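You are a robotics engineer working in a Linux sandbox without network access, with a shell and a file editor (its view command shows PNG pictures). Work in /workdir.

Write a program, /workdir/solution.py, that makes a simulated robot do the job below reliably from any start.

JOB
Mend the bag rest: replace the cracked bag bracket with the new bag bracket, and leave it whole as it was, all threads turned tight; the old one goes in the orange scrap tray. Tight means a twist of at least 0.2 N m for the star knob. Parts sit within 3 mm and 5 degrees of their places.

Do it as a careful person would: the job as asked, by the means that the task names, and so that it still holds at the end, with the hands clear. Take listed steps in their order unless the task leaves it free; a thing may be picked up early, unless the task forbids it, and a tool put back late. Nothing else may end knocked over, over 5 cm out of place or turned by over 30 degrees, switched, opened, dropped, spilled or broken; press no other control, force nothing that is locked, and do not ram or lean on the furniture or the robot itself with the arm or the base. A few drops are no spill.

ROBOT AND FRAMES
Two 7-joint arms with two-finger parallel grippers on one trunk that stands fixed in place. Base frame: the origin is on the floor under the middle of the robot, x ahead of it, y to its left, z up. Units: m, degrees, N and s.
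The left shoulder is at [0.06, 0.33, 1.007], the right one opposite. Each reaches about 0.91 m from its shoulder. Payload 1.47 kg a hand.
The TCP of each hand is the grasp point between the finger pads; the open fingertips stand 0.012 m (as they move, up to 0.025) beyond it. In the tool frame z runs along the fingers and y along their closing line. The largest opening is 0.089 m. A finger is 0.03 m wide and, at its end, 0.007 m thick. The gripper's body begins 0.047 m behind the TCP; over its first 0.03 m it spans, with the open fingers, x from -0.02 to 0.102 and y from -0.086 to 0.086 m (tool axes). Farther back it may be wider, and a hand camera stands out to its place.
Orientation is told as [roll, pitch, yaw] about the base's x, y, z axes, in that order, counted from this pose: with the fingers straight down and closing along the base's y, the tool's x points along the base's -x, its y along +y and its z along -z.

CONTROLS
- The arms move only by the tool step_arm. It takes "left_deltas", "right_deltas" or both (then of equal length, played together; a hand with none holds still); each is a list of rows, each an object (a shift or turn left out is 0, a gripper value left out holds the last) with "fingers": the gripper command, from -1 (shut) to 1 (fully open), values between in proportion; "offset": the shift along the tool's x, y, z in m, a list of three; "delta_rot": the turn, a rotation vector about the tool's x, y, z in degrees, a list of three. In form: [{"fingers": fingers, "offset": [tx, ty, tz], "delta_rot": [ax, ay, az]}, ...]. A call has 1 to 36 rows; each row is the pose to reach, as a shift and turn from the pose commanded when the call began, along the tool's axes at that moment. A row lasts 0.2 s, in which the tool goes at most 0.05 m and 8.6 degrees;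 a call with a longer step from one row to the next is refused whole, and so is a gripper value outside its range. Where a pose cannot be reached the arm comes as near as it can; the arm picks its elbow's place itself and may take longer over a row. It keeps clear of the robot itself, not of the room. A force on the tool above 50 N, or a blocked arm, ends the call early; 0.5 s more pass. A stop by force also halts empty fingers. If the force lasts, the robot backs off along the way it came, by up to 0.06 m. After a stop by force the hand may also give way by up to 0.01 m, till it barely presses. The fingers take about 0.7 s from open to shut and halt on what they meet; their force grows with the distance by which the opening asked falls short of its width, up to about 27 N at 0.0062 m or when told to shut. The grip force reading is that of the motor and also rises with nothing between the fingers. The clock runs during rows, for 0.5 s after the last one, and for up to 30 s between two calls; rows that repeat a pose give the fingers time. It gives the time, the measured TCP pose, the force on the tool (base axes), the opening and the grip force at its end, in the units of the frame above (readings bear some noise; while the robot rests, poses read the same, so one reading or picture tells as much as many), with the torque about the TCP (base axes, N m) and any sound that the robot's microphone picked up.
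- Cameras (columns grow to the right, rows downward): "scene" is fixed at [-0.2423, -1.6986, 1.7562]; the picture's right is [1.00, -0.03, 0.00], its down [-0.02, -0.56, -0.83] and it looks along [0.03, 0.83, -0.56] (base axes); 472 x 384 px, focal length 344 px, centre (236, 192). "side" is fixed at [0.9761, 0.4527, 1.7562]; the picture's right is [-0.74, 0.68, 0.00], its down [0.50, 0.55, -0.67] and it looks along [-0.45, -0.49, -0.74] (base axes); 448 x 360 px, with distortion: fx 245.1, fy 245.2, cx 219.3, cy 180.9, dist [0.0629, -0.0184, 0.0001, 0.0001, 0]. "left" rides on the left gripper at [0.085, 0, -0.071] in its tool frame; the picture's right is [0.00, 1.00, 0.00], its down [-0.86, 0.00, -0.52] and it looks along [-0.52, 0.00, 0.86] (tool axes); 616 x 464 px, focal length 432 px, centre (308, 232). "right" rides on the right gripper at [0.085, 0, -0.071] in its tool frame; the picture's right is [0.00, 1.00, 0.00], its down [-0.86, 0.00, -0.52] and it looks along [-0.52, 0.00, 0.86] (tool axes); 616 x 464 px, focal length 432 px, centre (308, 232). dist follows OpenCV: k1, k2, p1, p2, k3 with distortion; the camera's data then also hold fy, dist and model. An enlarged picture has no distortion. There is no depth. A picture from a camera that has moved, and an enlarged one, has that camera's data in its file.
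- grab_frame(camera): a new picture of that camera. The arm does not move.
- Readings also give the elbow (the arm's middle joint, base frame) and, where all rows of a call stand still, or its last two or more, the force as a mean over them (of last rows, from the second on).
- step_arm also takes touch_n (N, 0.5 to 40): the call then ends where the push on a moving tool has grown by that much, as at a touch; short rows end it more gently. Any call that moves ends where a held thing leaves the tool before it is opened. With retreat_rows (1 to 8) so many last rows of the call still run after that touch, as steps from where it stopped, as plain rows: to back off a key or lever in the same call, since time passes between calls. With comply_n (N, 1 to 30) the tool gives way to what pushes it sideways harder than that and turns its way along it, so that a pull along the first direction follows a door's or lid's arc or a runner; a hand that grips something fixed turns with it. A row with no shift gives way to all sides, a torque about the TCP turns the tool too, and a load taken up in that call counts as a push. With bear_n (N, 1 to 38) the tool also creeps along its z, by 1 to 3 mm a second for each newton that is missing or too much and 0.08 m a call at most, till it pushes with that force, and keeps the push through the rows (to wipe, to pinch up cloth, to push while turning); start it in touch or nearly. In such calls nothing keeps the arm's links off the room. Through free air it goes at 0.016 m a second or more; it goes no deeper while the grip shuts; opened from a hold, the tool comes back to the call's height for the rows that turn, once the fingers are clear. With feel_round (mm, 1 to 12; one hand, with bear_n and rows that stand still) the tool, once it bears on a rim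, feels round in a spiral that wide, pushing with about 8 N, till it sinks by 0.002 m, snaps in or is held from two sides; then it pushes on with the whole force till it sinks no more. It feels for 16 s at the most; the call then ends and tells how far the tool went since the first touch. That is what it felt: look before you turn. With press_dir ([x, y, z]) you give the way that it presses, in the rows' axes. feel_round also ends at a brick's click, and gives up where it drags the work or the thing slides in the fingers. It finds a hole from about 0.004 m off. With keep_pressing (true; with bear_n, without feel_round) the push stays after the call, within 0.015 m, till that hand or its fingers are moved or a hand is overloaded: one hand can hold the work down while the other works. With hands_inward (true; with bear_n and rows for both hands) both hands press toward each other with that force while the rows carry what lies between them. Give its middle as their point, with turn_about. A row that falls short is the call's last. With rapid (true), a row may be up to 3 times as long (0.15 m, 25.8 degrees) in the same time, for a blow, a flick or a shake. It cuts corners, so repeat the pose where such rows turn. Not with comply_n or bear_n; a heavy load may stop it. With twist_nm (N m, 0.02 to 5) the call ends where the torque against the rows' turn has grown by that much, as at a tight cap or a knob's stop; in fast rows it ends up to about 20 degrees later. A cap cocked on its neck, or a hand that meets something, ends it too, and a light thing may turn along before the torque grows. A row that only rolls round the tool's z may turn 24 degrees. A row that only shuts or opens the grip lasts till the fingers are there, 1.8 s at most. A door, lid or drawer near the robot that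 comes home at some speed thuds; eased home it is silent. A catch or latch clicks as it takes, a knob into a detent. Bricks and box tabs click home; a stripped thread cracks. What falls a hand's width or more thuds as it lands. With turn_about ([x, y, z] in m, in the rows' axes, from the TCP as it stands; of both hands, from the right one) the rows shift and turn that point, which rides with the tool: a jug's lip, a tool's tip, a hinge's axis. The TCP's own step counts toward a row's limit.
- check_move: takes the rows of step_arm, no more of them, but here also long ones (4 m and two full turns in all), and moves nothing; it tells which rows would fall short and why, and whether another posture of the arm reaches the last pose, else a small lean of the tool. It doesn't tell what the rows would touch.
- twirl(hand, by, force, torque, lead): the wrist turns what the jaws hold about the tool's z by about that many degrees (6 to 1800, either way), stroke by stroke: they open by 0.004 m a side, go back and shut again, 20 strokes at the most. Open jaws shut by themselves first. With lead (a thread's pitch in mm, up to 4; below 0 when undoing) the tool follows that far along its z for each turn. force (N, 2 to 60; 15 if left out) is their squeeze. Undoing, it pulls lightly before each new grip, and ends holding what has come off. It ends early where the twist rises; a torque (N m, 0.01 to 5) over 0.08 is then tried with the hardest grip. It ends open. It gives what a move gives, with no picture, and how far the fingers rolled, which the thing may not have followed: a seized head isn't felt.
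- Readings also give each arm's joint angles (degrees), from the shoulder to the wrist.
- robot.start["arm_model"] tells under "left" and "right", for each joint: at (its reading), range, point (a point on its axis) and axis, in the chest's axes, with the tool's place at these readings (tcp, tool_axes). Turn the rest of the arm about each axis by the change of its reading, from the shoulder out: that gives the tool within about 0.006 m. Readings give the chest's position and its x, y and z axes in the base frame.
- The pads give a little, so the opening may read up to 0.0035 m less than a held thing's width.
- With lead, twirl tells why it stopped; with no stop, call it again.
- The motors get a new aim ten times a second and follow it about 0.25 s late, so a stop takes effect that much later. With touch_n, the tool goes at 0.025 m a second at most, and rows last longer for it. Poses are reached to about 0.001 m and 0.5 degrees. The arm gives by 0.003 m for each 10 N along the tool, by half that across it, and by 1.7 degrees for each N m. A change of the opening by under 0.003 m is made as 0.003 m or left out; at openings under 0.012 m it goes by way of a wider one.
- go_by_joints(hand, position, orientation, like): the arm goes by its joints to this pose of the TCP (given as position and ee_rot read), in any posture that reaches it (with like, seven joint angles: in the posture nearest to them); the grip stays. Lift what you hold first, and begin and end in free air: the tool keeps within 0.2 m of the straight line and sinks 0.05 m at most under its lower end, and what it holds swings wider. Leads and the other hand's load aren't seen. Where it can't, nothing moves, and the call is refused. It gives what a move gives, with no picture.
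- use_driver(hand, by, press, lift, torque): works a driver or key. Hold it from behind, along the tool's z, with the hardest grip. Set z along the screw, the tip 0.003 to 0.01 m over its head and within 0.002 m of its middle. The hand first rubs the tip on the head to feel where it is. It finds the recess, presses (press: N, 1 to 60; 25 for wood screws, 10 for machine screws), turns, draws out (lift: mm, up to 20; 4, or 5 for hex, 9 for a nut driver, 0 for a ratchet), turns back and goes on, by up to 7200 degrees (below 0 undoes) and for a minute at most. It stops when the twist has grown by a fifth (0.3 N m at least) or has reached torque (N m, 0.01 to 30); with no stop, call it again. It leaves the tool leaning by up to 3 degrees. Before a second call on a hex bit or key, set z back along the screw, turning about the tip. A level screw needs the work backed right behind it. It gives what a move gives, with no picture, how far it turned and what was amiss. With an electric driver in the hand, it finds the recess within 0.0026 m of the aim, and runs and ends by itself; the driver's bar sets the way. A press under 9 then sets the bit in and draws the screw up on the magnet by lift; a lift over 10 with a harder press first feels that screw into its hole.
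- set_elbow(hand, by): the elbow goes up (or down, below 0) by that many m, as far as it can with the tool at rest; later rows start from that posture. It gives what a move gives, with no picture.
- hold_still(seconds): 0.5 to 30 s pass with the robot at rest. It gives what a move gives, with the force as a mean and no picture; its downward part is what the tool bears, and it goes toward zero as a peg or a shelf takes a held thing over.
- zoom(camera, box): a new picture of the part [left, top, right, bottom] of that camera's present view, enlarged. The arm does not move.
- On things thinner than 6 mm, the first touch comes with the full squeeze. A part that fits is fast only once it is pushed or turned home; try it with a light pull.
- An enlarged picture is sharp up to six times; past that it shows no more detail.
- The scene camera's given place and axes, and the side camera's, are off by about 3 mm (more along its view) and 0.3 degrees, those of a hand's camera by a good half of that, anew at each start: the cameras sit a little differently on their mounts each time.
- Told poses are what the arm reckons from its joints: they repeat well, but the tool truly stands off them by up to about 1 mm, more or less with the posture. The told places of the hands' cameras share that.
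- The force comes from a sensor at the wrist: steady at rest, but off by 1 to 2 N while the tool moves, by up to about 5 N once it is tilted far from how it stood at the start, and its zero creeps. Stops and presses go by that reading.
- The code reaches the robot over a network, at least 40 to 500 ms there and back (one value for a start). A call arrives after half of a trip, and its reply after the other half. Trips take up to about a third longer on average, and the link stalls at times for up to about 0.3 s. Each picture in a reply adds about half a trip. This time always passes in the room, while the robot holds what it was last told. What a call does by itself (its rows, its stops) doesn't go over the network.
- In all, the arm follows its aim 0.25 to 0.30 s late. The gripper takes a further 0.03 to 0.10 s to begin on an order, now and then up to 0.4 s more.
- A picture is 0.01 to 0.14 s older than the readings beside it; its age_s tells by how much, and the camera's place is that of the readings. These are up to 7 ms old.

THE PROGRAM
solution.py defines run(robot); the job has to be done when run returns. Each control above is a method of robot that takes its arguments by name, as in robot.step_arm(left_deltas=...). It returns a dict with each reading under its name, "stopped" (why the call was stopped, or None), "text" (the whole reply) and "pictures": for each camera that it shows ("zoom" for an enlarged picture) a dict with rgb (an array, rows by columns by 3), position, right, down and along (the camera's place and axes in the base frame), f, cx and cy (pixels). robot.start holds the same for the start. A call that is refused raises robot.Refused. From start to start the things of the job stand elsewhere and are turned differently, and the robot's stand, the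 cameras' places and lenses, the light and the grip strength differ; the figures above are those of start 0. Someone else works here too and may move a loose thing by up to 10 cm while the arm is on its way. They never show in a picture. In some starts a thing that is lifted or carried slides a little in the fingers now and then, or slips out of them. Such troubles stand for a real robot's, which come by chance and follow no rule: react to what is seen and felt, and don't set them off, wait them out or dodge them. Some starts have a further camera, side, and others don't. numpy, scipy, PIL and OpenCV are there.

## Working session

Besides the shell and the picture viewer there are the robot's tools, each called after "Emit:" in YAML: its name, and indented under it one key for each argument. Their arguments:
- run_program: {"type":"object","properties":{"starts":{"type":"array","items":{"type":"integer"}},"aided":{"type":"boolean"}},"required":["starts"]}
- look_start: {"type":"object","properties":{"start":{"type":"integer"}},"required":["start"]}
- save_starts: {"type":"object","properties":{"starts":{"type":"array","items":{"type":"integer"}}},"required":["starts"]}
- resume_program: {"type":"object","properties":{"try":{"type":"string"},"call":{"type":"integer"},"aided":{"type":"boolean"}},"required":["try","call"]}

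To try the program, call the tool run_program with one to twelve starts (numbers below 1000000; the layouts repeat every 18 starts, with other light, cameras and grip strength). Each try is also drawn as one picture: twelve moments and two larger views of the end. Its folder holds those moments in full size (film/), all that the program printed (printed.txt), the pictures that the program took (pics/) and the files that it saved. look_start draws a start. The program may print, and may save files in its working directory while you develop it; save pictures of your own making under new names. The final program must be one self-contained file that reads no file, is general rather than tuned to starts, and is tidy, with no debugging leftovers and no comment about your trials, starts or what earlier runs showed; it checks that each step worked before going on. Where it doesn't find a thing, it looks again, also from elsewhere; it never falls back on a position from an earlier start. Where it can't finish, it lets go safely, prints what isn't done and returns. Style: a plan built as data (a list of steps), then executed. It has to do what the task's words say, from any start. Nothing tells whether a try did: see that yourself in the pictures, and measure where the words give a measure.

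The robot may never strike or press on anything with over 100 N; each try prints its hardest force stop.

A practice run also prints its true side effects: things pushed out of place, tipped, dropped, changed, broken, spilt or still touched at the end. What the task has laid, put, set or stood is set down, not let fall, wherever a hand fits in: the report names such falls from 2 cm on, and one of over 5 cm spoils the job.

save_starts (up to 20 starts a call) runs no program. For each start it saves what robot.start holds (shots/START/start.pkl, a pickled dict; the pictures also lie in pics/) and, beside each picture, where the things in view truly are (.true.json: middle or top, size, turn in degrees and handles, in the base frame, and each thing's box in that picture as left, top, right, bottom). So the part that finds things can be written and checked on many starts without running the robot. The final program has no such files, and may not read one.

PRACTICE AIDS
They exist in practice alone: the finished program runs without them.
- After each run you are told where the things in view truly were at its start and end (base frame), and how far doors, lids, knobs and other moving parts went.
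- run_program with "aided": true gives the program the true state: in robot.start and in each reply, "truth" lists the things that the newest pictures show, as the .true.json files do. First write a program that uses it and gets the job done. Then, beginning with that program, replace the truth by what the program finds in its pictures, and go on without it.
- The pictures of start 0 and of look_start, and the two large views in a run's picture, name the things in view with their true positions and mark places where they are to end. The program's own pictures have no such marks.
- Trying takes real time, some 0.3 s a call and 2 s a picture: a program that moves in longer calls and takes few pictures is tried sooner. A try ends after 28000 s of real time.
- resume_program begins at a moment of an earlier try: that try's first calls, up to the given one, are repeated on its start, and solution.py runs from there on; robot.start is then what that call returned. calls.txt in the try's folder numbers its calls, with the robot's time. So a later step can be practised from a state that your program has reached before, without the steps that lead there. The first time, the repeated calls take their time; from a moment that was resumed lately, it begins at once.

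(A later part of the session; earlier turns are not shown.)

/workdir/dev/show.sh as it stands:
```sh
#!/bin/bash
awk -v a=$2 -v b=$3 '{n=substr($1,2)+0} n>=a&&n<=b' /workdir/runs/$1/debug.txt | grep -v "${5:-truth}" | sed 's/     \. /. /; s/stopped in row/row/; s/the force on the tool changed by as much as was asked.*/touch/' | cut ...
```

```bash
cd /workdir && for r in 017_start22 021_start37 021_start47; do echo "=== $r"; n=$(grep -m1 "left the fingers" runs/$r/debug.txt | sed 's/^\[\([0-9]*\).*/\1/'); dev/show.sh $r $((n-3)) $((n+6)) 260 xx; grep -n "^$n\b" runs/$r/calls.txt | cut -c1-300; done
```

```text
=== 017_start22
[96 266s] . r step 1  [0.6811, -0.0751, 0.825] [0.0, -0.1, -90.0] F [-0.2, -0.6, 0.1] Tz 0.0 w 0.024 g 28 j 6,52,26,68,-22,65,-57  
[97 269s] . r step 6 {'touch_n': 12} [0.681, -0.0755, 0.853] [0.0, -0.1, -90.0] F [0.0, -0.5, -0.8] Tz 0.0 w 0.024 g 28 j 7,50,26,66,-22,68,-57  
[97 269s]  < pick_up clamp plate bench -> right
[98 270s] . r step 18  [0.6746, -0.1036, 0.8788] [0.1, 0.2, -102.4] F [0.2, -0.3, -0.3] Tz -0.01 w 0.0 g 21 j 4,44,25,72,-18,68,-48 STOP row 4 (right hand): the held thing left the tool; the commanded pose is now the measured one 
[99 272s] . r hold 0 {'seconds': 0.5} [0.6744, -0.1036, 0.879] [0.0, 0.1, -102.3] F [0.1, -0.6, -0.2] Tz -0.01 w 0.0 g 21 j 4,44,25,72,-18,68,-48  
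[99 272s] !! Trouble (lift off the clamp plate): the clamp plate left the fingers
[99 272s] == let go safely
[100 273s] . r hold 0 {'seconds': 0.5} [0.6744, -0.1036, 0.8789] [0.0, 0.1, -102.3] F [-0.1, -0.3, -0.4] Tz 0.0 w 0.0 g 20 j 4,44,25,72,-18,68,-48  
[101 275s] . r hold 0 {'seconds': 0.5} [0.6744, -0.1036, 0.8789] [0.0, 0.1, -102.3] F [-0.1, -0.3, -0.2] Tz 0.0 w 0.0 g 21 j 4,44,25,72,-18,68,-48  
[101 275s]  < recover -> None
[101 275s] == lift off the clamp plate
[102 279s] . r step 18  [0.6238, -0.1033, 0.9593] [-0.1, -0.1, -8.1] F [-0.1, -0.4, -0.3] Tz -0.01 w 0.0888 g 0 j -10,35,44,80,-24,75,-136  
[103 279s]    truth new(0.577,-0.070,0.740 y100 t0) plate(0.680,-0.076,0.798 y-90 t0) knob(0.734,-0.252,0.740 y-109 t0) knob(0.624,-0.221,0.740 y-163 t0) old(0.681,-0.075,0.782 y-90 t0) tray(0.662,0.114,0.740 y5 t0)
[103 279s]    fit PLATE (0.6784,-0.0875,0.7389 y-90.3 t0.0) m0.44 s1.00 d [-16.5   0.5   0. ] [ 0.   0.  12.1]
[103 279s]    search 2033 1.0s ['(0.8636,-0.0114,0.7389 y94.6 t0.0) m0.39 s0.61', '(0.6837,0.0262,0.7389 y69.4 t0.0) m0.30 s1.00', '(0.6179,-0.1633,0.7389 y22.8 t0.0) m0.26 s1.00']
[103 279s]  < sight clamp plate _ -> None
[104 287s] . r step 26  [0.6935, -0.104, 0.9588] [-0.1, -0.1, -160.2] F [0.0, -0.3, -0.2] Tz -0.01 w 0.0888 g 0 j 13,47,14,51,-10,83,4  
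[105 287s]    truth new(0.577,-0.070,0.740 y100 t0) plate(0.680,-0.076,0.798 y-90 t0) knob(0.734,-0.252,0.740 y-109 t0) knob(0.624,-0.221,0.740 y-163 t0) old(0.681,-0.075,0.782 y-90 t0) tray(0.662,0.114,0.740 y5 t0)
[105 287s]    fit PLATE (0.6823,-0.0984,0.7389 y-98.9 t0.0) m0.36 s1.00 d [-6.7  6.6  0. ] [0.  0.  3.4]
[105 287s]    search 1918 1.1s ['(0.4897,-0.0268,0.7389 y90.2 t0.0) m0.45 s0.72', '(0.5404,-0.0123,0.7389 y137.7 t0.0) m0.30 s1.00']
[105 287s]  < sight clamp plate _ -> None
99:99 271.8 s hold_still
=== 021_start37
[116 267s] . r step 1  [0.7062, -0.3451, 0.7721] [0.1, 9.9, 168.1] F [0.2, -0.2, -0.2] Tz 0.0 w 0.036 g 28 j 12,43,-15,93,14,36,3  
[117 268s] . r step 3 {'touch_n': 12} [0.7058, -0.3452, 0.7873] [0.1, 10.0, 168.1] F [-0.1, -0.1, -1.5] Tz 0.01 w 0.036 g 28 j 12,41,-16,94,13,37,3  
[117 268s]  < pick_up new bracket studs -> right
[118 270s] . r step 19  [0.7137, -0.2794, 0.8309] [0.3, 9.9, -161.0] F [-0.2, -0.3, -0.5] Tz 0.01 w 0.0 g 22 j 9,38,-6,90,9,43,-21 STOP row 7 (right hand): the held thing left the tool; the commanded pose is now the measured one 
[119 271s] . r hold 0 {'seconds': 0.5} [0.7136, -0.2793, 0.8308] [0.1, 10.0, -161.1] F [-0.2, -0.4, -0.2] Tz 0.01 w 0.0 g 22 j 9,38,-6,90,9,43,-21  
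[119 271s] !! Trouble (fit the new bracket): the new bracket left the fingers
[119 271s] == let go safely
[120 272s] . r hold 0 {'seconds': 0.5} [0.7137, -0.2793, 0.8308] [0.1, 10.0, -161.1] F [-0.1, -0.2, -0.3] Tz 0.01 w 0.0 g 22 j 9,38,-6,90,9,43,-21  
[121 273s] . r hold 0 {'seconds': 0.5} [0.7137, -0.2793, 0.8309] [0.1, 10.0, -161.1] F [-0.2, -0.5, -0.3] Tz 0.02 w 0.0 g 22 j 9,38,-6,90,9,43,-21  
[122 275s] . r step 1  [0.7137, -0.2793, 0.8308] [0.1, 10.0, -161.1] F [-0.1, -0.4, -0.1] Tz 0.02 w 0.036 g 0 j 9,38,-6,90,9,43,-21  
[123 277s] . r step 8 {'touch_n': 10} [0.7134, -0.279, 0.8709] [0.2, 10.0, -161.1] F [0.0, -0.4, -0.2] Tz 0.01 w 0.036 g 0 j 9,34,-7,88,8,48,-20  
[123 277s]  < recover -> None
[123 277s] == fit the new bracket
[124 283s] . r step 23  [0.6642, -0.2791, 0.9606] [-0.2, -0.1, -25.2] F [-0.2, -0.4, -0.3] Tz 0.01 w 0.0888 g 0 j -8,28,18,81,-9,72,-145  
[125 283s]    truth new(0.706,-0.295,0.740 y179 t0) plate(0.654,-0.413,0.740 y180 t0) knob(0.633,-0.192,0.740 y-106 t0) knob(0.633,-0.122,0.740 y-157 t0) old(0.705,0.067,0.744 y172 t0) tray(0.710,0.066,0.740 y-8 t0)
[125 283s]    fit BRACKET (0.7077,-0.2964,0.7405 y179.3 t0.0) m0.67 s1.00 d [11.7 14.3  0. ] [  0.    0.  -19.5]
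[125 283s]    crack False
[125 283s]  < sight new bracket _ -> (0.7077,-0.2964,0.7405 y179.3 t0.0)
[125 283s]  < choose_grip new bracket studs -> (right (0.7077,-0.2964,0.7405 y179.3 t0.0) (0.0000,0.0000,0.0315 y180.0 t170.0))
119:119 271.2 s hold_still
=== 021_start47
[108 307s] . l step 1  [0.6793, -0.0765, 0.814] [0.0, 20.0, 90.0] F [-0.1, 0.6, 0.1] Tz -0.01 w 0.0359 g 26 j 28,60,2,55,19,57,-71  
[109 310s] . l step 9 {'touch_n': 12} [0.6794, -0.0768, 0.8581] [0.0, 20.0, 90.0] F [0.1, 0.2, -1.3] Tz -0.01 w 0.0359 g 26 j 28,57,2,52,18,62,-69  
[109 310s]  < pick_up cracked bracket tray -> left
[110 311s] . l step 17  [0.685, -0.0479, 0.8677] [0.2, 20.1, 100.6] F [0.6, 0.4, 0.2] Tz -0.04 w 0.0 g 21 j 27,50,-1,63,20,56,-62 STOP row 4 (left hand): the held thing left the tool; the commanded pose is now the measured one 
[111 313s] . l hold 0 {'seconds': 0.5} [0.685, -0.0478, 0.8677] [0.1, 20.1, 100.5] F [-0.2, 0.2, 0.3] Tz 0.0 w 0.0 g 21 j 27,50,-1,63,20,56,-62  
[111 313s] !! Trouble (lay the cracked bracket in the scrap tray): the cracked bracket left the fingers
[111 313s] == let go safely
[112 314s] . l hold 0 {'seconds': 0.5} [0.685, -0.0478, 0.8678] [0.1, 20.1, 100.5] F [-0.1, 0.1, 0.0] Tz 0.01 w 0.0 g 21 j 27,50,-1,63,20,56,-62  
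[113 316s] . l step 1  [0.685, -0.0478, 0.8678] [0.1, 20.1, 100.5] F [-0.2, -0.1, 0.1] Tz 0.0 w 0.0359 g 0 j 27,50,-1,63,20,56,-62  
[114 319s] . l step 9 {'touch_n': 10} [0.6845, -0.048, 0.9079] [0.1, 20.1, 100.5] F [-0.2, 0.0, 0.0] Tz 0.01 w 0.0359 g 0 j 27,48,-1,60,19,60,-61  
[115 320s] . l hold 0 {'seconds': 0.5} [0.6844, -0.0481, 0.9076] [0.1, 20.1, 100.5] F [-0.1, 0.3, -0.2] Tz 0.0 w 0.0359 g 0 j 27,48,-1,60,19,60,-61  
[115 320s]  < recover -> None
[115 320s] == lay the cracked bracket in the scrap tray
[116 326s] . l step 24  [0.42, 0.3498, 1.0501] [0.1, -0.2, 33.4] F [0.2, -0.1, -0.1] Tz -0.01 w 0.0359 g 0 j 8,-24,-9,126,-4,77,-146  
[117 327s] . r set_ 0 {'hand': 'right', 'by': 0.3} [0.4194, -0.3496, 1.0506] [0.1, -0.2, -33.4] F [-0.1, 0.0, 0.0] Tz 0.01 w 0.0339 g 0 j 0,-23,-2,126,-1,77,-149  right hand out of reach, approached as far as the arm can: row 1
111:111 312.8 s hold_still
```

```bash
cd /workdir && dev/show.sh 022_start36 345 400 300 xx | cut -c1-330
```

```text
[345 861s] . l step 2  [0.5325, 0.0006, 0.7914] [0.2, 10.1, 150.1] F [0.0, -0.6, 0.3] Tz -0.02 w 0.0459 g 0 j 30,28,5,113,-6,28,10  
[346 862s] . l step 1  [0.5315, 0.0007, 0.7902] [0.2, 10.1, 150.1] F [-0.2, -0.5, -0.2] Tz -0.02 w 0.0459 g 0 j 30,28,5,114,-6,28,10  
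[347 863s] . l step 5 {'touch_n': 4} [0.5347, -0.0012, 0.7707] [0.1, 10.1, 150.1] F [0.1, -0.2, -0.1] Tz -0.03 w 0.0459 g 0 j 30,31,5,113,-7,26,10  
[348 864s] . l step 1  [0.5348, -0.001, 0.7712] [-0.3, 10.0, 149.9] F [-0.1, -0.3, 0.2] Tz -0.03 w 0.0252 g 28 j 31,31,4,113,-7,27,10  
[349 866s] . l step 4 {'touch_n': 12} [0.5345, -0.0008, 0.7857] [-0.3, 10.0, 150.0] F [-0.1, -0.6, -0.1] Tz -0.01 w 0.0252 g 28 j 31,29,5,113,-7,28,10  
[349 866s]  < pick_up first knob studs -> left
[349 866s] INDUCED DROP ('first knob', 'screw the first knob tight') 6 11
[350 868s] . l step 8  [0.658, -0.0072, 0.8658] [-0.2, 9.8, 150.0] F [0.0, -0.7, -0.1] Tz -0.02 w 0.0372 g 0 j 26,41,5,78,-4,52,2  
[350 868s] !! Trouble (screw the first knob tight): the first knob left the fingers
[350 868s] == let go safely
[351 869s] . l hold 0 {'seconds': 0.5} [0.6582, -0.0075, 0.8659] [-0.2, 9.9, 150.0] F [-0.1, -0.8, 0.0] Tz -0.02 w 0.0372 g 0 j 26,41,5,78,-5,51,2  
[352 870s] . l step 1  [0.6582, -0.0075, 0.8659] [-0.2, 9.9, 150.0] F [0.0, -0.6, 0.1] Tz -0.03 w 0.0471 g 0 j 26,41,5,78,-5,51,2  
[353 872s] . l step 8 {'touch_n': 10} [0.6583, -0.0077, 0.9064] [-0.2, 10.0, 150.0] F [0.0, -0.5, -0.2] Tz -0.03 w 0.0471 g 0 j 26,39,6,75,-4,56,2  
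[354 874s] . l hold 0 {'seconds': 0.5} [0.6583, -0.0077, 0.9059] [-0.2, 9.9, 150.0] F [-0.1, -0.6, -0.1] Tz -0.03 w 0.0471 g 0 j 26,39,6,75,-4,56,2  
[354 874s]  < recover -> None
[354 874s] == screw the first knob tight
[355 879s] . l step 23  [0.42, 0.3497, 1.0504] [0.1, -0.2, 33.3] F [0.2, -0.7, -0.4] Tz -0.04 w 0.0471 g 0 j -1,-23,-2,126,-1,77,-149  
[356 880s] . r set_ 0 {'hand': 'right', 'by': 0.3} [0.4199, -0.3501, 1.0499] [-0.1, 0.3, -33.3] F [0.1, -0.3, -0.5] Tz 0.01 w 0.0888 g 0 j 22,-25,-20,126,-8,78,-142  right hand out of reach, approached as far as the arm can: row 1
[357 885s] . r step 21  [0.6179, -0.0063, 0.959] [-0.1, 0.1, -1.8] F [0.0, -0.4, -0.4] Tz 0.02 w 0.0888 g 0 j 34,37,-5,66,3,77,-150  
[358 885s]    truth new(0.680,0.024,0.782 y90 t0) plate(0.680,0.024,0.798 y-90 t0) knob(0.582,0.047,0.740 y-93 t0) knob(0.631,-0.304,0.752 y-74 t90) old(0.678,0.224,0.744 y2 t0) tray(0.676,0.224,0.740 y3 t0)
[359 889s] . r step 18  [0.6426, 0.0177, 0.9585] [-0.1, -0.1, -101.7] F [0.1, -0.5, -0.6] Tz 0.02 w 0.0888 g 0 j 40,50,-20,46,15,86,-53  
[360 889s]    truth new(0.680,0.024,0.782 y90 t0) plate(0.680,0.024,0.798 y-90 t0) knob(0.582,0.047,0.740 y-93 t0) knob(0.631,-0.304,0.752 y-74 t90) old(0.678,0.224,0.744 y2 t0) tray(0.676,0.224,0.740 y3 t0)
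[361 894s] . r step 18  [0.6705, -0.0343, 0.9586] [-0.1, 0.0, 158.5] F [-0.2, -0.4, -0.3] Tz 0.01 w 0.0888 g 0 j 41,52,-36,47,28,87,37  
[362 894s]    truth new(0.680,0.024,0.782 y90 t0) plate(0.680,0.024,0.798 y-90 t0) knob(0.582,0.047,0.740 y-93 t0) knob(0.631,-0.304,0.752 y-74 t90) old(0.678,0.224,0.744 y2 t0) tray(0.676,0.224,0.740 y3 t0)
[363 898s] . r step 18  [0.6365, -0.0414, 0.9582] [-0.2, -0.3, 58.5] F [0.0, -0.3, -0.5] Tz 0.01 w 0.0888 g 0 j 57,47,-53,66,36,83,131  
[364 898s]    truth new(0.680,0.024,0.782 y90 t0) plate(0.680,0.024,0.798 y-90 t0) knob(0.582,0.047,0.740 y-93 t0) knob(0.631,-0.304,0.752 y-74 t90) old(0.678,0.224,0.744 y2 t0) tray(0.676,0.224,0.740 y3 t0)
[364 898s]    search 4 1024 4.0s ['(0.5821,0.0466,0.7386 y119.9 t3.1) m0.80 s1.00', '(0.5847,0.0489,0.7394 y172.9 t11.2) m0.77 s1.00', '(0.5832,0.0460,0.7578 y118.7 t173.8) m0.71 s1.00']
[364 898s]  < sight_fallen first knob _ -> (0.5821,0.0466,0.7386 y119.9 t3.1)
[364 898s]  < choose_grip first knob studs -> (left (0.0000,0.0000,0.0326 y90.0 t170.0))
[365 905s] . r set_ 0 {'hand': 'right', 'by': 0.3} [0.6366, -0.0414, 0.9581] [-0.2, -0.3, 58.5] F [0.1, -0.3, -0.5] Tz 0.01 w 0.0888 g 0 j 57,47,-53,66,36,83,131  right hand out of reach, approached as far as the arm can: row 1
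[366 911s] . r step 26  [0.4996, -0.2359, 1.0169] [-0.2, -0.3, -132.2] F [0.0, -0.3, -1.0] Tz 0.02 w 0.0888 g 0 j 58,-7,-44,114,-5,71,-31  
[367 914s] . r step 16  [0.4201, -0.3497, 1.051] [0.0, 0.0, -33.3] F [0.0, -0.2, -0.5] Tz 0.01 w 0.0888 g 0 j 66,-43,-50,124,-31,88,-120  
[368 915s] . l set_ 0 {'hand': 'left', 'by': 0.3} [0.4201, 0.3496, 1.0504] [0.1, -0.2, 33.3] F [-0.2, -0.4, -0.2] Tz -0.04 w 0.0471 g 0 j -1,-23,-2,126,-1,77,-149  left hand out of reach, approached as far as the arm can: row 1
[369 921s] . l step 26  [0.5672, 0.0537, 0.8339] [0.1, 9.6, -157.2] F [0.1, -0.6, 0.1] Tz -0.02 w 0.0471 g 0 j 22,26,10,107,-18,43,66  
[370 922s] . l step 3  [0.5725, 0.0414, 0.825] [-0.2, 9.9, -150.4] F [-0.4, -0.3, 0.2] Tz -0.02 w 0.0471 g 0 j 25,29,8,103,-18,45,74  
[371 922s]    truth new(0.680,0.024,0.782 y90 t0) plate(0.680,0.024,0.798 y-90 t0) knob(0.582,0.047,0.740 y-93 t0) knob(0.631,-0.304,0.752 y-74 t90) old(0.678,0.224,0.744 y2 t0) tray(0.676,0.224,0.740 y3 t0)
[371 922s]    fit HOLE (0.5816,0.0478,0.7383 y0.0 t0.0) m0.78 s1.00 d [0.4 0.3 0. ] [0. 0. 0.]
[371 922s]  < sight first knob _ -> None
[372 929s] . l step 25  [0.548, 0.044, 0.9309] [-0.1, 2.3, 44.3] F [-0.1, -0.6, -0.2] Tz -0.04 w 0.0888 g 0 j -9,27,46,96,-19,66,-93  
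[373 931s] . l step 8  [0.5417, 0.0451, 0.9586] [0.0, 0.1, 1.5] F [-0.2, -0.6, -0.1] Tz -0.03 w 0.0888 g 0 j -15,28,56,95,-24,71,-132  
[374 931s]    truth new(0.680,0.024,0.782 y90 t0) plate(0.680,0.024,0.798 y-90 t0) knob(0.582,0.047,0.740 y-93 t0) knob(0.631,-0.304,0.752 y-74 t90) old(0.678,0.224,0.744 y2 t0) tray(0.676,0.224,0.740 y3 t0)
[375 933s] . l set_ 0 {'hand': 'left', 'by': 0.3} [0.5416, 0.0448, 0.9587] [0.0, 0.1, 1.5] F [0.0, -1.0, 0.1] Tz -0.04 w 0.0888 g 0 j 8,20,27,96,-9,67,-142  left hand out of reach, approached as far as the arm can: row 1
[376 937s] . l step 18  [0.5899, 0.0077, 0.9579] [0.1, 0.1, 101.3] F [0.4, -0.8, 0.0] Tz -0.04 w 0.0888 g 0 j 24,31,10,77,-5,73,-45  
[377 937s]    truth new(0.680,0.024,0.782 y90 t0) plate(0.680,0.024,0.798 y-90 t0) knob(0.582,0.047,0.740 y-93 t0) knob(0.631,-0.304,0.752 y-74 t90) old(0.678,0.224,0.744 y2 t0) tray(0.676,0.224,0.740 y3 t0)
[378 942s] . l step 18  [0.6197, 0.0615, 0.9585] [-0.1, 0.0, -158.4] F [-0.1, -0.5, 0.1] Tz -0.04 w 0.0888 g 0 j 31,31,-7,76,4,73,45  
[379 942s]    truth new(0.680,0.024,0.782 y90 t0) plate(0.680,0.024,0.798 y-90 t0) knob(0.582,0.047,0.740 y-93 t0) knob(0.631,-0.304,0.752 y-74 t90) old(0.678,0.224,0.744 y2 t0) tray(0.676,0.224,0.740 y3 t0)
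[380 946s] . l step 18  [0.5617, 0.0809, 0.9585] [0.0, -0.2, -58.7] F [0.2, -0.3, -0.1] Tz -0.04 w 0.0888 g 0 j 45,19,-21,96,7,67,143  
[381 946s]    truth new(0.680,0.024,0.782 y90 t0) plate(0.680,0.024,0.798 y-90 t0) knob(0.582,0.047,0.740 y-93 t0) knob(0.631,-0.304,0.752 y-74 t90) old(0.678,0.224,0.744 y2 t0) tray(0.676,0.224,0.740 y3 t0)
[381 946s]    search 4 960 3.6s ['(0.5806,0.0473,0.7393 y119.2 t2.2) m0.80 s1.00', '(0.5811,0.0476,0.7588 y118.3 t178.3) m0.72 s1.00', '(0.5811,0.0473,0.7588 y142.9 t176.4) m0.71 s1.00']
[381 946s]  < sight_fallen first knob _ -> (0.5806,0.0473,0.7393 y119.2 t2.2)
[381 946s]  < choose_grip first knob studs -> (left (0.0000,0.0000,0.0326 y60.0 t170.0))
[382 956s] . l step 22  [0.5711, 0.0479, 0.8243] [0.2, 10.2, 179.2] F [-0.1, -0.5, 0.4] Tz -0.01 w 0.0456 g 0 j 34,26,-4,110,-6,36,34  
[383 956s]    truth new(0.680,0.024,0.782 y90 t0) plate(0.680,0.024,0.798 y-90 t0) knob(0.582,0.047,0.740 y-93 t0) knob(0.631,-0.304,0.752 y-74 t90) old(0.678,0.224,0.744 y2 t0) tray(0.676,0.224,0.740 y3 t0)
[383 956s]    fit HOLE (0.5814,0.0478,0.7383 y0.0 t0.0) m0.80 s1.00 d [0.3 0.3 0. ] [0. 0. 0.]
[383 956s]  < sight first knob _ -> None
[384 962s] . l step 26  [0.5422, 0.0468, 0.9534] [0.0, 0.5, 8.5] F [0.0, -0.6, -0.1] Tz -0.04 w 0.0888 g 0 j 5,20,30,96,-10,67,-134  
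[385 964s] . l step 3  [0.5406, 0.0464, 0.9583] [0.0, 0.0, 1.6] F [0.0, -0.4, -0.1] Tz -0.03 w 0.0888 g 0 j 4,20,31,96,-11,67,-140  
[386 964s]    truth new(0.680,0.024,0.782 y90 t0) plate(0.680,0.024,0.798 y-90 t0) knob(0.582,0.047,0.740 y-93 t0) knob(0.631,-0.304,0.752 y-74 t90) old(0.678,0.224,0.744 y2 t0) tray(0.676,0.224,0.740 y3 t0)
[387 968s] . l step 18  [0.5883, 0.0074, 0.9582] [0.0, -0.4, 101.6] F [-0.3, -0.7, 0.2] Tz -0.04 w 0.0888 g 0 j 21,31,15,77,-8,73,-42  
[388 968s]    truth new(0.680,0.024,0.782 y90 t0) plate(0.680,0.024,0.798 y-90 t0) knob(0.582,0.047,0.740 y-93 t0) knob(0.631,-0.304,0.752 y-74 t90) old(0.678,0.224,0.744 y2 t0) tray(0.676,0.224,0.740 y3 t0)
[389 972s] . l step 18  [0.6184, 0.0619, 0.9577] [0.1, -0.1, -158.5] F [-0.3, -0.4, 0.0] Tz -0.03 w 0.0888 g 0 j 27,30,-2,77,1,72,46  
[390 972s]    truth new(0.680,0.024,0.782 y90 t0) plate(0.680,0.024,0.798 y-90 t0) knob(0.582,0.047,0.740 y-93 t0) knob(0.631,-0.304,0.752 y-74 t90) old(0.678,0.224,0.744 y2 t0) tray(0.676,0.224,0.740 y3 t0)
[391 977s] . l step 18  [0.5594, 0.0817, 0.9585] [0.1, -0.3, -58.6] F [0.2, -0.2, 0.1] Tz -0.04 w 0.0888 g 0 j 40,18,-16,97,5,66,144  
[392 977s]    truth new(0.680,0.024,0.782 y90 t0) plate(0.680,0.024,0.798 y-90 t0) knob(0.582,0.047,0.740 y-93 t0) knob(0.631,-0.304,0.752 y-74 t90) old(0.678,0.224,0.744 y2 t0) tray(0.676,0.224,0.740 y3 t0)
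[392 977s]    search 4 1024 4.2s ['(0.5803,0.0476,0.7391 y46.8 t3.1) m0.80 s1.00', '(0.5810,0.0475,0.7586 y47.0 t178.3) m0.72 s1.00', '(0.5809,0.0478,0.7585 y24.9 t172.1) m0.71 s1.00']
[392 977s]  < sight_fallen first knob _ -> (0.5803,0.0476,0.7391 y46.8 t3.1)
[392 977s]  < choose_grip first knob studs -> (left (0.0000,0.0000,0.0326 y120.0 t170.0))
[393 986s] . l step 15  [0.5736, 0.0407, 0.8239] [-0.2, 10.2, -133.4] F [-0.3, -0.2, 0.1] Tz -0.04 w 0.0459 g 0 j 39,31,-8,100,-8,48,85  
[394 986s]    truth new(0.680,0.024,0.782 y90 t0) plate(0.680,0.024,0.798 y-90 t0) knob(0.582,0.047,0.740 y-93 t0) knob(0.631,-0.304,0.752 y-74 t90) old(0.678,0.224,0.744 y2 t0) tray(0.676,0.224,0.740 y3 t0)
[394 986s]    fit HOLE (0.5812,0.0478,0.7383 y0.0 t0.0) m0.76 s1.00 d [0.3 0.2 0. ] [0. 0. 0.]
[394 986s]  < sight first knob _ -> None
[395 993s] . l step 26  [0.5488, 0.0455, 0.9246] [-0.1, 2.4, 57.8] F [0.1, -0.2, 0.3] Tz -0.04 w 0.0888 g 0 j 7,22,27,98,-8,62,-87  
[396 995s] . l step 10  [0.5397, 0.0467, 0.9584] [-0.1, 0.1, 1.5] F [-0.2, -0.5, -0.1] Tz -0.03 w 0.0888 g 0 j 0,20,35,96,-12,68,-140  
[397 995s]    truth new(0.680,0.024,0.782 y90 t0) plate(0.680,0.024,0.798 y-90 t0) knob(0.582,0.047,0.740 y-93 t0) knob(0.631,-0.304,0.752 y-74 t90) old(0.678,0.224,0.744 y2 t0) tray(0.676,0.224,0.740 y3 t0)
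[398 1000s] . l step 18  [0.588, 0.0086, 0.9579] [0.2, 0.0, 101.5] F [0.2, -0.5, 0.2] Tz -0.03 w 0.0888 g 0 j 18,31,18,77,-10,73,-42  
[399 1000s]    truth new(0.680,0.024,0.782 y90 t0) plate(0.680,0.024,0.798 y-90 t0) knob(0.582,0.047,0.740 y-93 t0) knob(0.631,-0.304,0.752 y-74 t90) old(0.678,0.224,0.744 y2 t0) tray(0.676,0.224,0.740 y3 t0)
[400 1004s] . l step 18  [0.6175, 0.062, 0.9582] [0.0, -0.1, -158.3] F [0.0, -0.2, -0.1] Tz -0.03 w 0.0888 g 0 j 25,30,1,77,0,73,48  
```

```bash
cd /workdir && cat dev/t6.py dev/ed.py && for s in 36 40; do grep -E "search 4|sight_fallen|!!|INDUCED" runs/022_start$s/debug.txt | cut -c1-200 | head -50; done
```

```text
exec(open('dev/t1.py').read())
def load(run):
    M,F=pickle.load(open(f'runs/{run}/meta.pkl','rb'))
    files=sorted(f for f in glob.glob(f'runs/{run}/pics/*.png') if '/000_' not in f)
    out=[]
    for m,f in zip(M,files):
        j=json.load(open(f[:-3]+'json')); p={k:np.array(v) if isinstance(v,list) else v for k,v in j.items()}
        p['rgb']=cv2.imread(f)[:,:,::-1].copy()
        v=View(p,m['tool'],m['width'],m['err']); v.n=m['n']; v.meta=m; v.file=f; v.fits=[x for x in F if x[0]==m['n']]
        t=m['truth']; v.truth=t or []
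        out.append(v)
    return out
PARTS=dict(KNOB=KNOB,PLATE=PLATE,BRACKET=BRACKET,TRAY=TRAY)
def true_pose(t): return frame((*t['centre'][:2],t['centre'][2]-t['size'][2]/2),t['yaw'])
def sub(f,a,b,n=1):
    s=open(f).read(); assert s.count(a)==n,(f,a,s.count(a)); open(f,'w').write(s.replace(a,b))
def between(f,a,b,new):
    s=open(f).read(); assert s.count(a)==1,(f,a,s.count(a)); i=s.index(a); k=s.index(b,i+1); open(f,'w').write(s[:i]+new+s[k:])
A,B,v,h,e,j=('/workdir/src/'+n+'.py' for n in ('a_head','b_parts','c_vision','d_hand','e_bench','f_job'))
[54 133s] INDUCED DROP ('first knob', 'unscrew the first knob') 3 10
[55 134s] !! Trouble (unscrew the first knob): the first knob left the fingers
[68 164s]    search 4 2371 4.4s ['(0.5343,-0.0011,0.7378 y119.5 t1.5) m0.76 s0.99', '(0.5316,-0.0029,0.7382 y118.7 t13.8) m0.74 s0.98', '(0.5344,-0.0008,0.7578 y119.7 t177.3) m0.74 s0.99']
[68 164s]  < sight_fallen first knob _ -> (0.5343,-0.0011,0.7378 y119.5 t1.5)
[99 260s] INDUCED DROP ('clamp plate', 'lift off the clamp plate') 7 12
[100 262s] !! Trouble (lift off the clamp plate): the clamp plate left the fingers
[115 293s]    search 4 163471 10.6s ['(0.6120,-0.0631,0.7387 y110.4 t4.1) m0.72 s1.00', '(0.6859,-0.1534,0.7467 y12.2 t58.0) m0.43 s0.87', '(0.6677,-0.1576,0.7465 y12.1 t57.9) m0.42 s0.89']
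[115 293s]  < sight_fallen clamp plate _ -> (0.6120,-0.0631,0.7387 y110.4 t4.1)
[126 340s] INDUCED DROP ('cracked bracket', 'lay the cracked bracket in the scrap tray') 8 17
[127 344s] !! Trouble (lay the cracked bracket in the scrap tray): the cracked bracket left the fingers
[139 369s]    search 4 283188 27.1s ['(0.6776,0.1192,0.7814 y135.4 t0.5) m0.51 s0.95', '(0.6774,0.1193,0.7976 y135.3 t179.6) m0.40 s0.97', '(0.7147,0.2597,0.7588 y5.4 t54.3) m0.30 s0.77']
[139 369s]  < sight_fallen cracked bracket _ -> (0.6776,0.1192,0.7814 y135.4 t0.5)
[166 452s] INDUCED DROP ('new bracket', 'fit the new bracket') 6 15
[167 454s] !! Trouble (fit the new bracket): the new bracket left the fingers
[179 478s]    search 4 199057 19.8s ['(0.6854,-0.1240,0.7422 y7.0 t13.4) m0.66 s0.93', '(0.6855,-0.1240,0.7422 y7.0 t13.4) m0.66 s0.93', '(0.6857,-0.1275,0.7582 y7.1 t170.3) m0.47 s0.94']
[179 478s]  < sight_fallen new bracket _ -> (0.6854,-0.1240,0.7422 y7.0 t13.4)
[224 584s] !! Trouble (put the clamp plate back): the fingers met something on their way round the clamp plate
[238 614s]    search 4 149981 10.5s ['(0.6116,-0.0628,0.7390 y110.5 t7.3) m0.71 s1.00', '(0.4901,-0.1016,0.7356 y90.1 t115.9) m0.41 s0.69', '(0.4943,-0.1536,0.7431 y89.2 t115.9) m0.39 s0.67']
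[238 614s]  < sight_fallen clamp plate _ -> (0.6116,-0.0628,0.7390 y110.5 t7.3)
[247 654s] !! Trouble (put the clamp plate back): the fingers met something on their way round the clamp plate
[262 685s]    search 4 150390 10.8s ['(0.6114,-0.0629,0.7387 y110.7 t7.2) m0.72 s1.00', '(0.6124,-0.0626,0.7467 y110.7 t165.5) m0.67 s1.00', '(0.4955,0.0024,0.7519 y89.9 t97.8) m0.36 s0.77']
[262 685s]  < sight_fallen clamp plate _ -> (0.6114,-0.0629,0.7387 y110.7 t7.2)
[291 750s] INDUCED DROP ('clamp plate', 'put the clamp plate back') 2 13
[292 751s] !! Trouble (put the clamp plate back): the clamp plate left the fingers
[307 782s]    search 4 137253 9.6s ['(0.5862,-0.0972,0.7391 y119.2 t9.1) m0.69 s1.00', '(0.5859,-0.0974,0.7389 y118.7 t6.5) m0.69 s1.00', '(0.4927,-0.0132,0.7495 y89.6 t85.0) m0.34 s0.95']
[307 782s]  < sight_fallen clamp plate _ -> (0.5862,-0.0972,0.7391 y119.2 t9.1)
[349 866s] INDUCED DROP ('first knob', 'screw the first knob tight') 6 11
[350 868s] !! Trouble (screw the first knob tight): the first knob left the fingers
[364 898s]    search 4 1024 4.0s ['(0.5821,0.0466,0.7386 y119.9 t3.1) m0.80 s1.00', '(0.5847,0.0489,0.7394 y172.9 t11.2) m0.77 s1.00', '(0.5832,0.0460,0.7578 y118.7 t173.8) m0.71 s1.00']
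[364 898s]  < sight_fallen first knob _ -> (0.5821,0.0466,0.7386 y119.9 t3.1)
[381 946s]    search 4 960 3.6s ['(0.5806,0.0473,0.7393 y119.2 t2.2) m0.80 s1.00', '(0.5811,0.0476,0.7588 y118.3 t178.3) m0.72 s1.00', '(0.5811,0.0473,0.7588 y142.9 t176.4) m0.71 s1.00']
[381 946s]  < sight_fallen first knob _ -> (0.5806,0.0473,0.7393 y119.2 t2.2)
[392 977s]    search 4 1024 4.2s ['(0.5803,0.0476,0.7391 y46.8 t3.1) m0.80 s1.00', '(0.5810,0.0475,0.7586 y47.0 t178.3) m0.72 s1.00', '(0.5809,0.0478,0.7585 y24.9 t172.1) m0.71 s1.00']
[392 977s]  < sight_fallen first knob _ -> (0.5803,0.0476,0.7391 y46.8 t3.1)
[403 1009s]    search 4 992 4.3s ['(0.5808,0.0473,0.7396 y143.1 t1.7) m0.80 s1.00', '(0.5812,0.0476,0.7591 y142.7 t178.2) m0.72 s1.00', '(0.5810,0.0476,0.7589 y70.4 t175.6) m0.71 s1.00']
[403 1009s]  < sight_fallen first knob _ -> (0.5808,0.0473,0.7396 y143.1 t1.7)
[414 1040s]    search 4 960 4.3s ['(0.5811,0.0467,0.7392 y1.0 t2.4) m0.80 s1.00', '(0.5810,0.0475,0.7587 y-0.8 t178.2) m0.72 s1.00', '(0.5808,0.0476,0.7586 y72.0 t175.0) m0.72 s1.00']
[414 1040s]  < sight_fallen first knob _ -> (0.5811,0.0467,0.7392 y1.0 t2.4)
[426 1073s]    search 4 992 4.1s ['(0.5812,0.0465,0.7397 y24.5 t2.8) m0.80 s1.00', '(0.5810,0.0475,0.7593 y22.4 t178.0) m0.72 s1.00', '(0.5814,0.0474,0.7592 y72.7 t177.4) m0.71 s1.00']
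[426 1073s]  < sight_fallen first knob _ -> (0.5812,0.0465,0.7397 y24.5 t2.8)
[437 1104s]    search 4 960 3.9s ['(0.5813,0.0467,0.7394 y24.7 t2.6) m0.80 s1.00', '(0.5811,0.0476,0.7588 y23.4 t178.2) m0.72 s1.00', '(0.5809,0.0477,0.7587 y48.7 t174.6) m0.72 s1.00']
[437 1104s]  < sight_fallen first knob _ -> (0.5813,0.0467,0.7394 y24.7 t2.6)
[448 1136s]    search 4 928 4.3s ['(0.5814,0.0470,0.7395 y1.5 t1.5) m0.80 s1.00', '(0.5811,0.0475,0.7590 y-1.1 t178.4) m0.72 s1.00', '(0.5809,0.0476,0.7589 y47.8 t174.0) m0.71 s1.00']
[448 1136s]  < sight_fallen first knob _ -> (0.5814,0.0470,0.7395 y1.5 t1.5)
[459 1168s]    search 4 896 3.8s ['(0.5814,0.0469,0.7393 y25.6 t1.5) m0.80 s1.00', '(0.5811,0.0474,0.7589 y-2.2 t178.3) m0.72 s1.00', '(0.5809,0.0475,0.7587 y72.1 t175.2) m0.71 s1.00']
[459 1168s]  < sight_fallen first knob _ -> (0.5814,0.0469,0.7393 y25.6 t1.5)
[470 1199s]    search 4 992 4.5s ['(0.5813,0.0468,0.7392 y24.3 t2.6) m0.80 s1.00', '(0.5811,0.0477,0.7587 y22.6 t178.2) m0.72 s1.00', '(0.5810,0.0477,0.7586 y48.0 t174.3) m0.71 s1.00']
[470 1199s]  < sight_fallen first knob _ -> (0.5813,0.0468,0.7392 y24.3 t2.6)
[481 1231s]    search 4 992 4.1s ['(0.5813,0.0465,0.7396 y24.4 t2.6) m0.80 s1.00', '(0.5812,0.0474,0.7591 y47.3 t178.4) m0.72 s1.00', '(0.5810,0.0475,0.7590 y72.3 t176.1) m0.72 s1.00']
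[481 1231s]  < sight_fallen first knob _ -> (0.5813,0.0465,0.7396 y24.4 t2.6)
[80 230s] INDUCED DROP ('second knob', 'unscrew the second knob') 2 16
[81 231s] !! Trouble (unscrew the second knob): the second knob left the fingers
[91 251s]    search 4 3060 4.2s ['(0.6792,-0.0414,0.8106 y120.4 t3.0) m0.78 s1.00', '(0.6792,-0.0414,0.8108 y144.1 t3.0) m0.78 s1.00', '(0.6802,-0.0433,0.8107 y73.2 t7.0) m0.76 s1.00']
[91 251s]  < sight_fallen second knob _ -> (0.6792,-0.0414,0.8106 y120.4 t3.0)
[116 308s] INDUCED DROP ('clamp plate', 'lift off the clamp plate') 3 18
[117 310s] !! Trouble (lift off the clamp plate): the clamp plate left the fingers
[127 332s]    search 4 191841 12.7s ['(0.6204,-0.0927,0.7581 y89.6 t71.3) m0.45 s1.00', '(0.5984,-0.0765,0.7623 y103.8 t116.5) m0.43 s1.00', '(0.5988,-0.0686,0.7656 y100.6 t116.3) m0.43 s1.00']
[127 332s]  < sight_fallen clamp plate _ -> (0.6204,-0.0927,0.7581 y89.6 t71.3)
[136 373s] !! Trouble (lift off the clamp plate): the fingers shut to 0.000 m, not on the clamp plate
[149 400s]    search 4 207776 13.0s ['(0.6191,-0.0896,0.7476 y89.7 t170.5) m0.71 s1.00', '(0.6181,-0.0903,0.7564 y89.3 t59.9) m0.43 s1.00', '(0.5976,-0.0739,0.7677 y101.0 t106.5) m0.38 s1.00']
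[149 400s]  < sight_fallen clamp plate _ -> (0.6191,-0.0896,0.7476 y89.7 t170.5)
[156 440s] !! Trouble (lift off the clamp plate): the fingers met something on their way round the clamp plate
[168 465s]    search 4 210689 13.1s ['(0.6202,-0.0895,0.7477 y91.3 t171.5) m0.69 s1.00', '(0.6192,-0.0902,0.7562 y91.2 t60.0) m0.41 s1.00', '(0.5971,-0.0900,0.7452 y97.8 t71.5) m0.40 s1.00']
[168 465s]  < sight_fallen clamp plate _ -> (0.6202,-0.0895,0.7477 y91.3 t171.5)
[175 506s] !! Trouble (lift off the clamp plate): the fingers met something on their way round the clamp plate
[187 531s]    search 4 209703 14.1s ['(0.6210,-0.0897,0.7396 y91.4 t3.4) m0.70 s1.00', '(0.5980,-0.0835,0.7679 y99.1 t107.5) m0.39 s1.00', '(0.5922,-0.0458,0.7459 y99.1 t75.8) m0.37 s1.00']
[187 531s]  < sight_fallen clamp plate _ -> (0.6210,-0.0897,0.7396 y91.4 t3.4)
[212 610s] INDUCED DROP ('new bracket', 'fit the new bracket') 6 10
[213 613s] !! Trouble (fit the new bracket): the new bracket left the fingers
[223 634s]    search 4 202760 20.6s ['(0.5526,-0.0991,0.7612 y30.5 t92.2) m0.51 s0.70', '(0.5525,-0.0992,0.7611 y30.4 t92.2) m0.51 s0.70', '(0.5526,-0.0992,0.7613 y30.5 t92.2) m0.51 s0.70']
[223 634s]  < sight_fallen new bracket _ -> (0.5526,-0.0991,0.7612 y30.5 t92.2)
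[249 726s]    search 4 266810 24.9s ['(0.5492,-0.0818,0.7394 y89.8 t0.4) m0.63 s1.00', '(0.5491,-0.0817,0.7393 y89.8 t0.4) m0.63 s1.00', '(0.5493,-0.0121,0.7444 y90.2 t7.1) m0.37 s0.90']
[249 726s]  < sight_fallen new bracket _ -> (0.5492,-0.0818,0.7394 y89.8 t0.4)
[273 802s] !! Trouble (put the clamp plate back): the fingers met something on their way round the clamp plate
[285 827s]    search 4 181557 11.7s ['(0.6150,-0.0898,0.7397 y90.9 t5.6) m0.68 s1.00', '(0.6140,-0.0896,0.7475 y90.9 t170.8) m0.68 s1.00', '(0.6377,0.0457,0.7928 y109.5 t43.8) m0.46 s0.79']
[285 827s]  < sight_fallen clamp plate _ -> (0.6150,-0.0898,0.7397 y90.9 t5.6)
[293 864s] !! Trouble (put the clamp plate back): the fingers met something on their way round the clamp plate
[305 889s]    search 4 182793 12.5s ['(0.6139,-0.0899,0.7477 y91.0 t170.3) m0.67 s1.00', '(0.6147,-0.0900,0.7399 y90.7 t4.0) m0.67 s1.00', '(0.6385,0.0446,0.7938 y109.2 t43.3) m0.45 s0.79']
[305 889s]  < sight_fallen clamp plate _ -> (0.6139,-0.0899,0.7477 y91.0 t170.3)
[312 927s] !! Trouble (put the clamp plate back): the fingers shut to 0.000 m, not on the clamp plate
[324 953s]    search 4 179854 12.5s ['(0.6209,-0.0894,0.7394 y90.2 t1.3) m0.69 s1.00', '(0.6378,0.0458,0.7930 y109.4 t43.6) m0.46 s0.78', '(0.6260,0.0462,0.7959 y136.7 t48.3) m0.43 s0.72']
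[324 953s]  < sight_fallen clamp plate _ -> (0.6209,-0.0894,0.7394 y90.2 t1.3)
[330 988s] !! Trouble (put the clamp plate back): the fingers met something on their way round the clamp plate
[342 1013s]    search 4 176509 12.1s ['(0.6205,-0.0893,0.7391 y90.2 t3.3) m0.68 s1.00', '(0.6190,-0.0898,0.7399 y90.0 t16.3) m0.64 s1.00', '(0.6364,0.0484,0.7909 y112.2 t44.4) m0.48 s0.73']
[342 1013s]  < sight_fallen clamp plate _ -> (0.6205,-0.0893,0.7391 y90.2 t3.3)
[348 1047s] !! Trouble (put the clamp plate back): the fingers met something on their way round the clamp plate
[352 1054s] !! Not done: put the clamp plate back; screw the first knob tight; screw the second knob tight
[353 1059s] !! cpu 285
```

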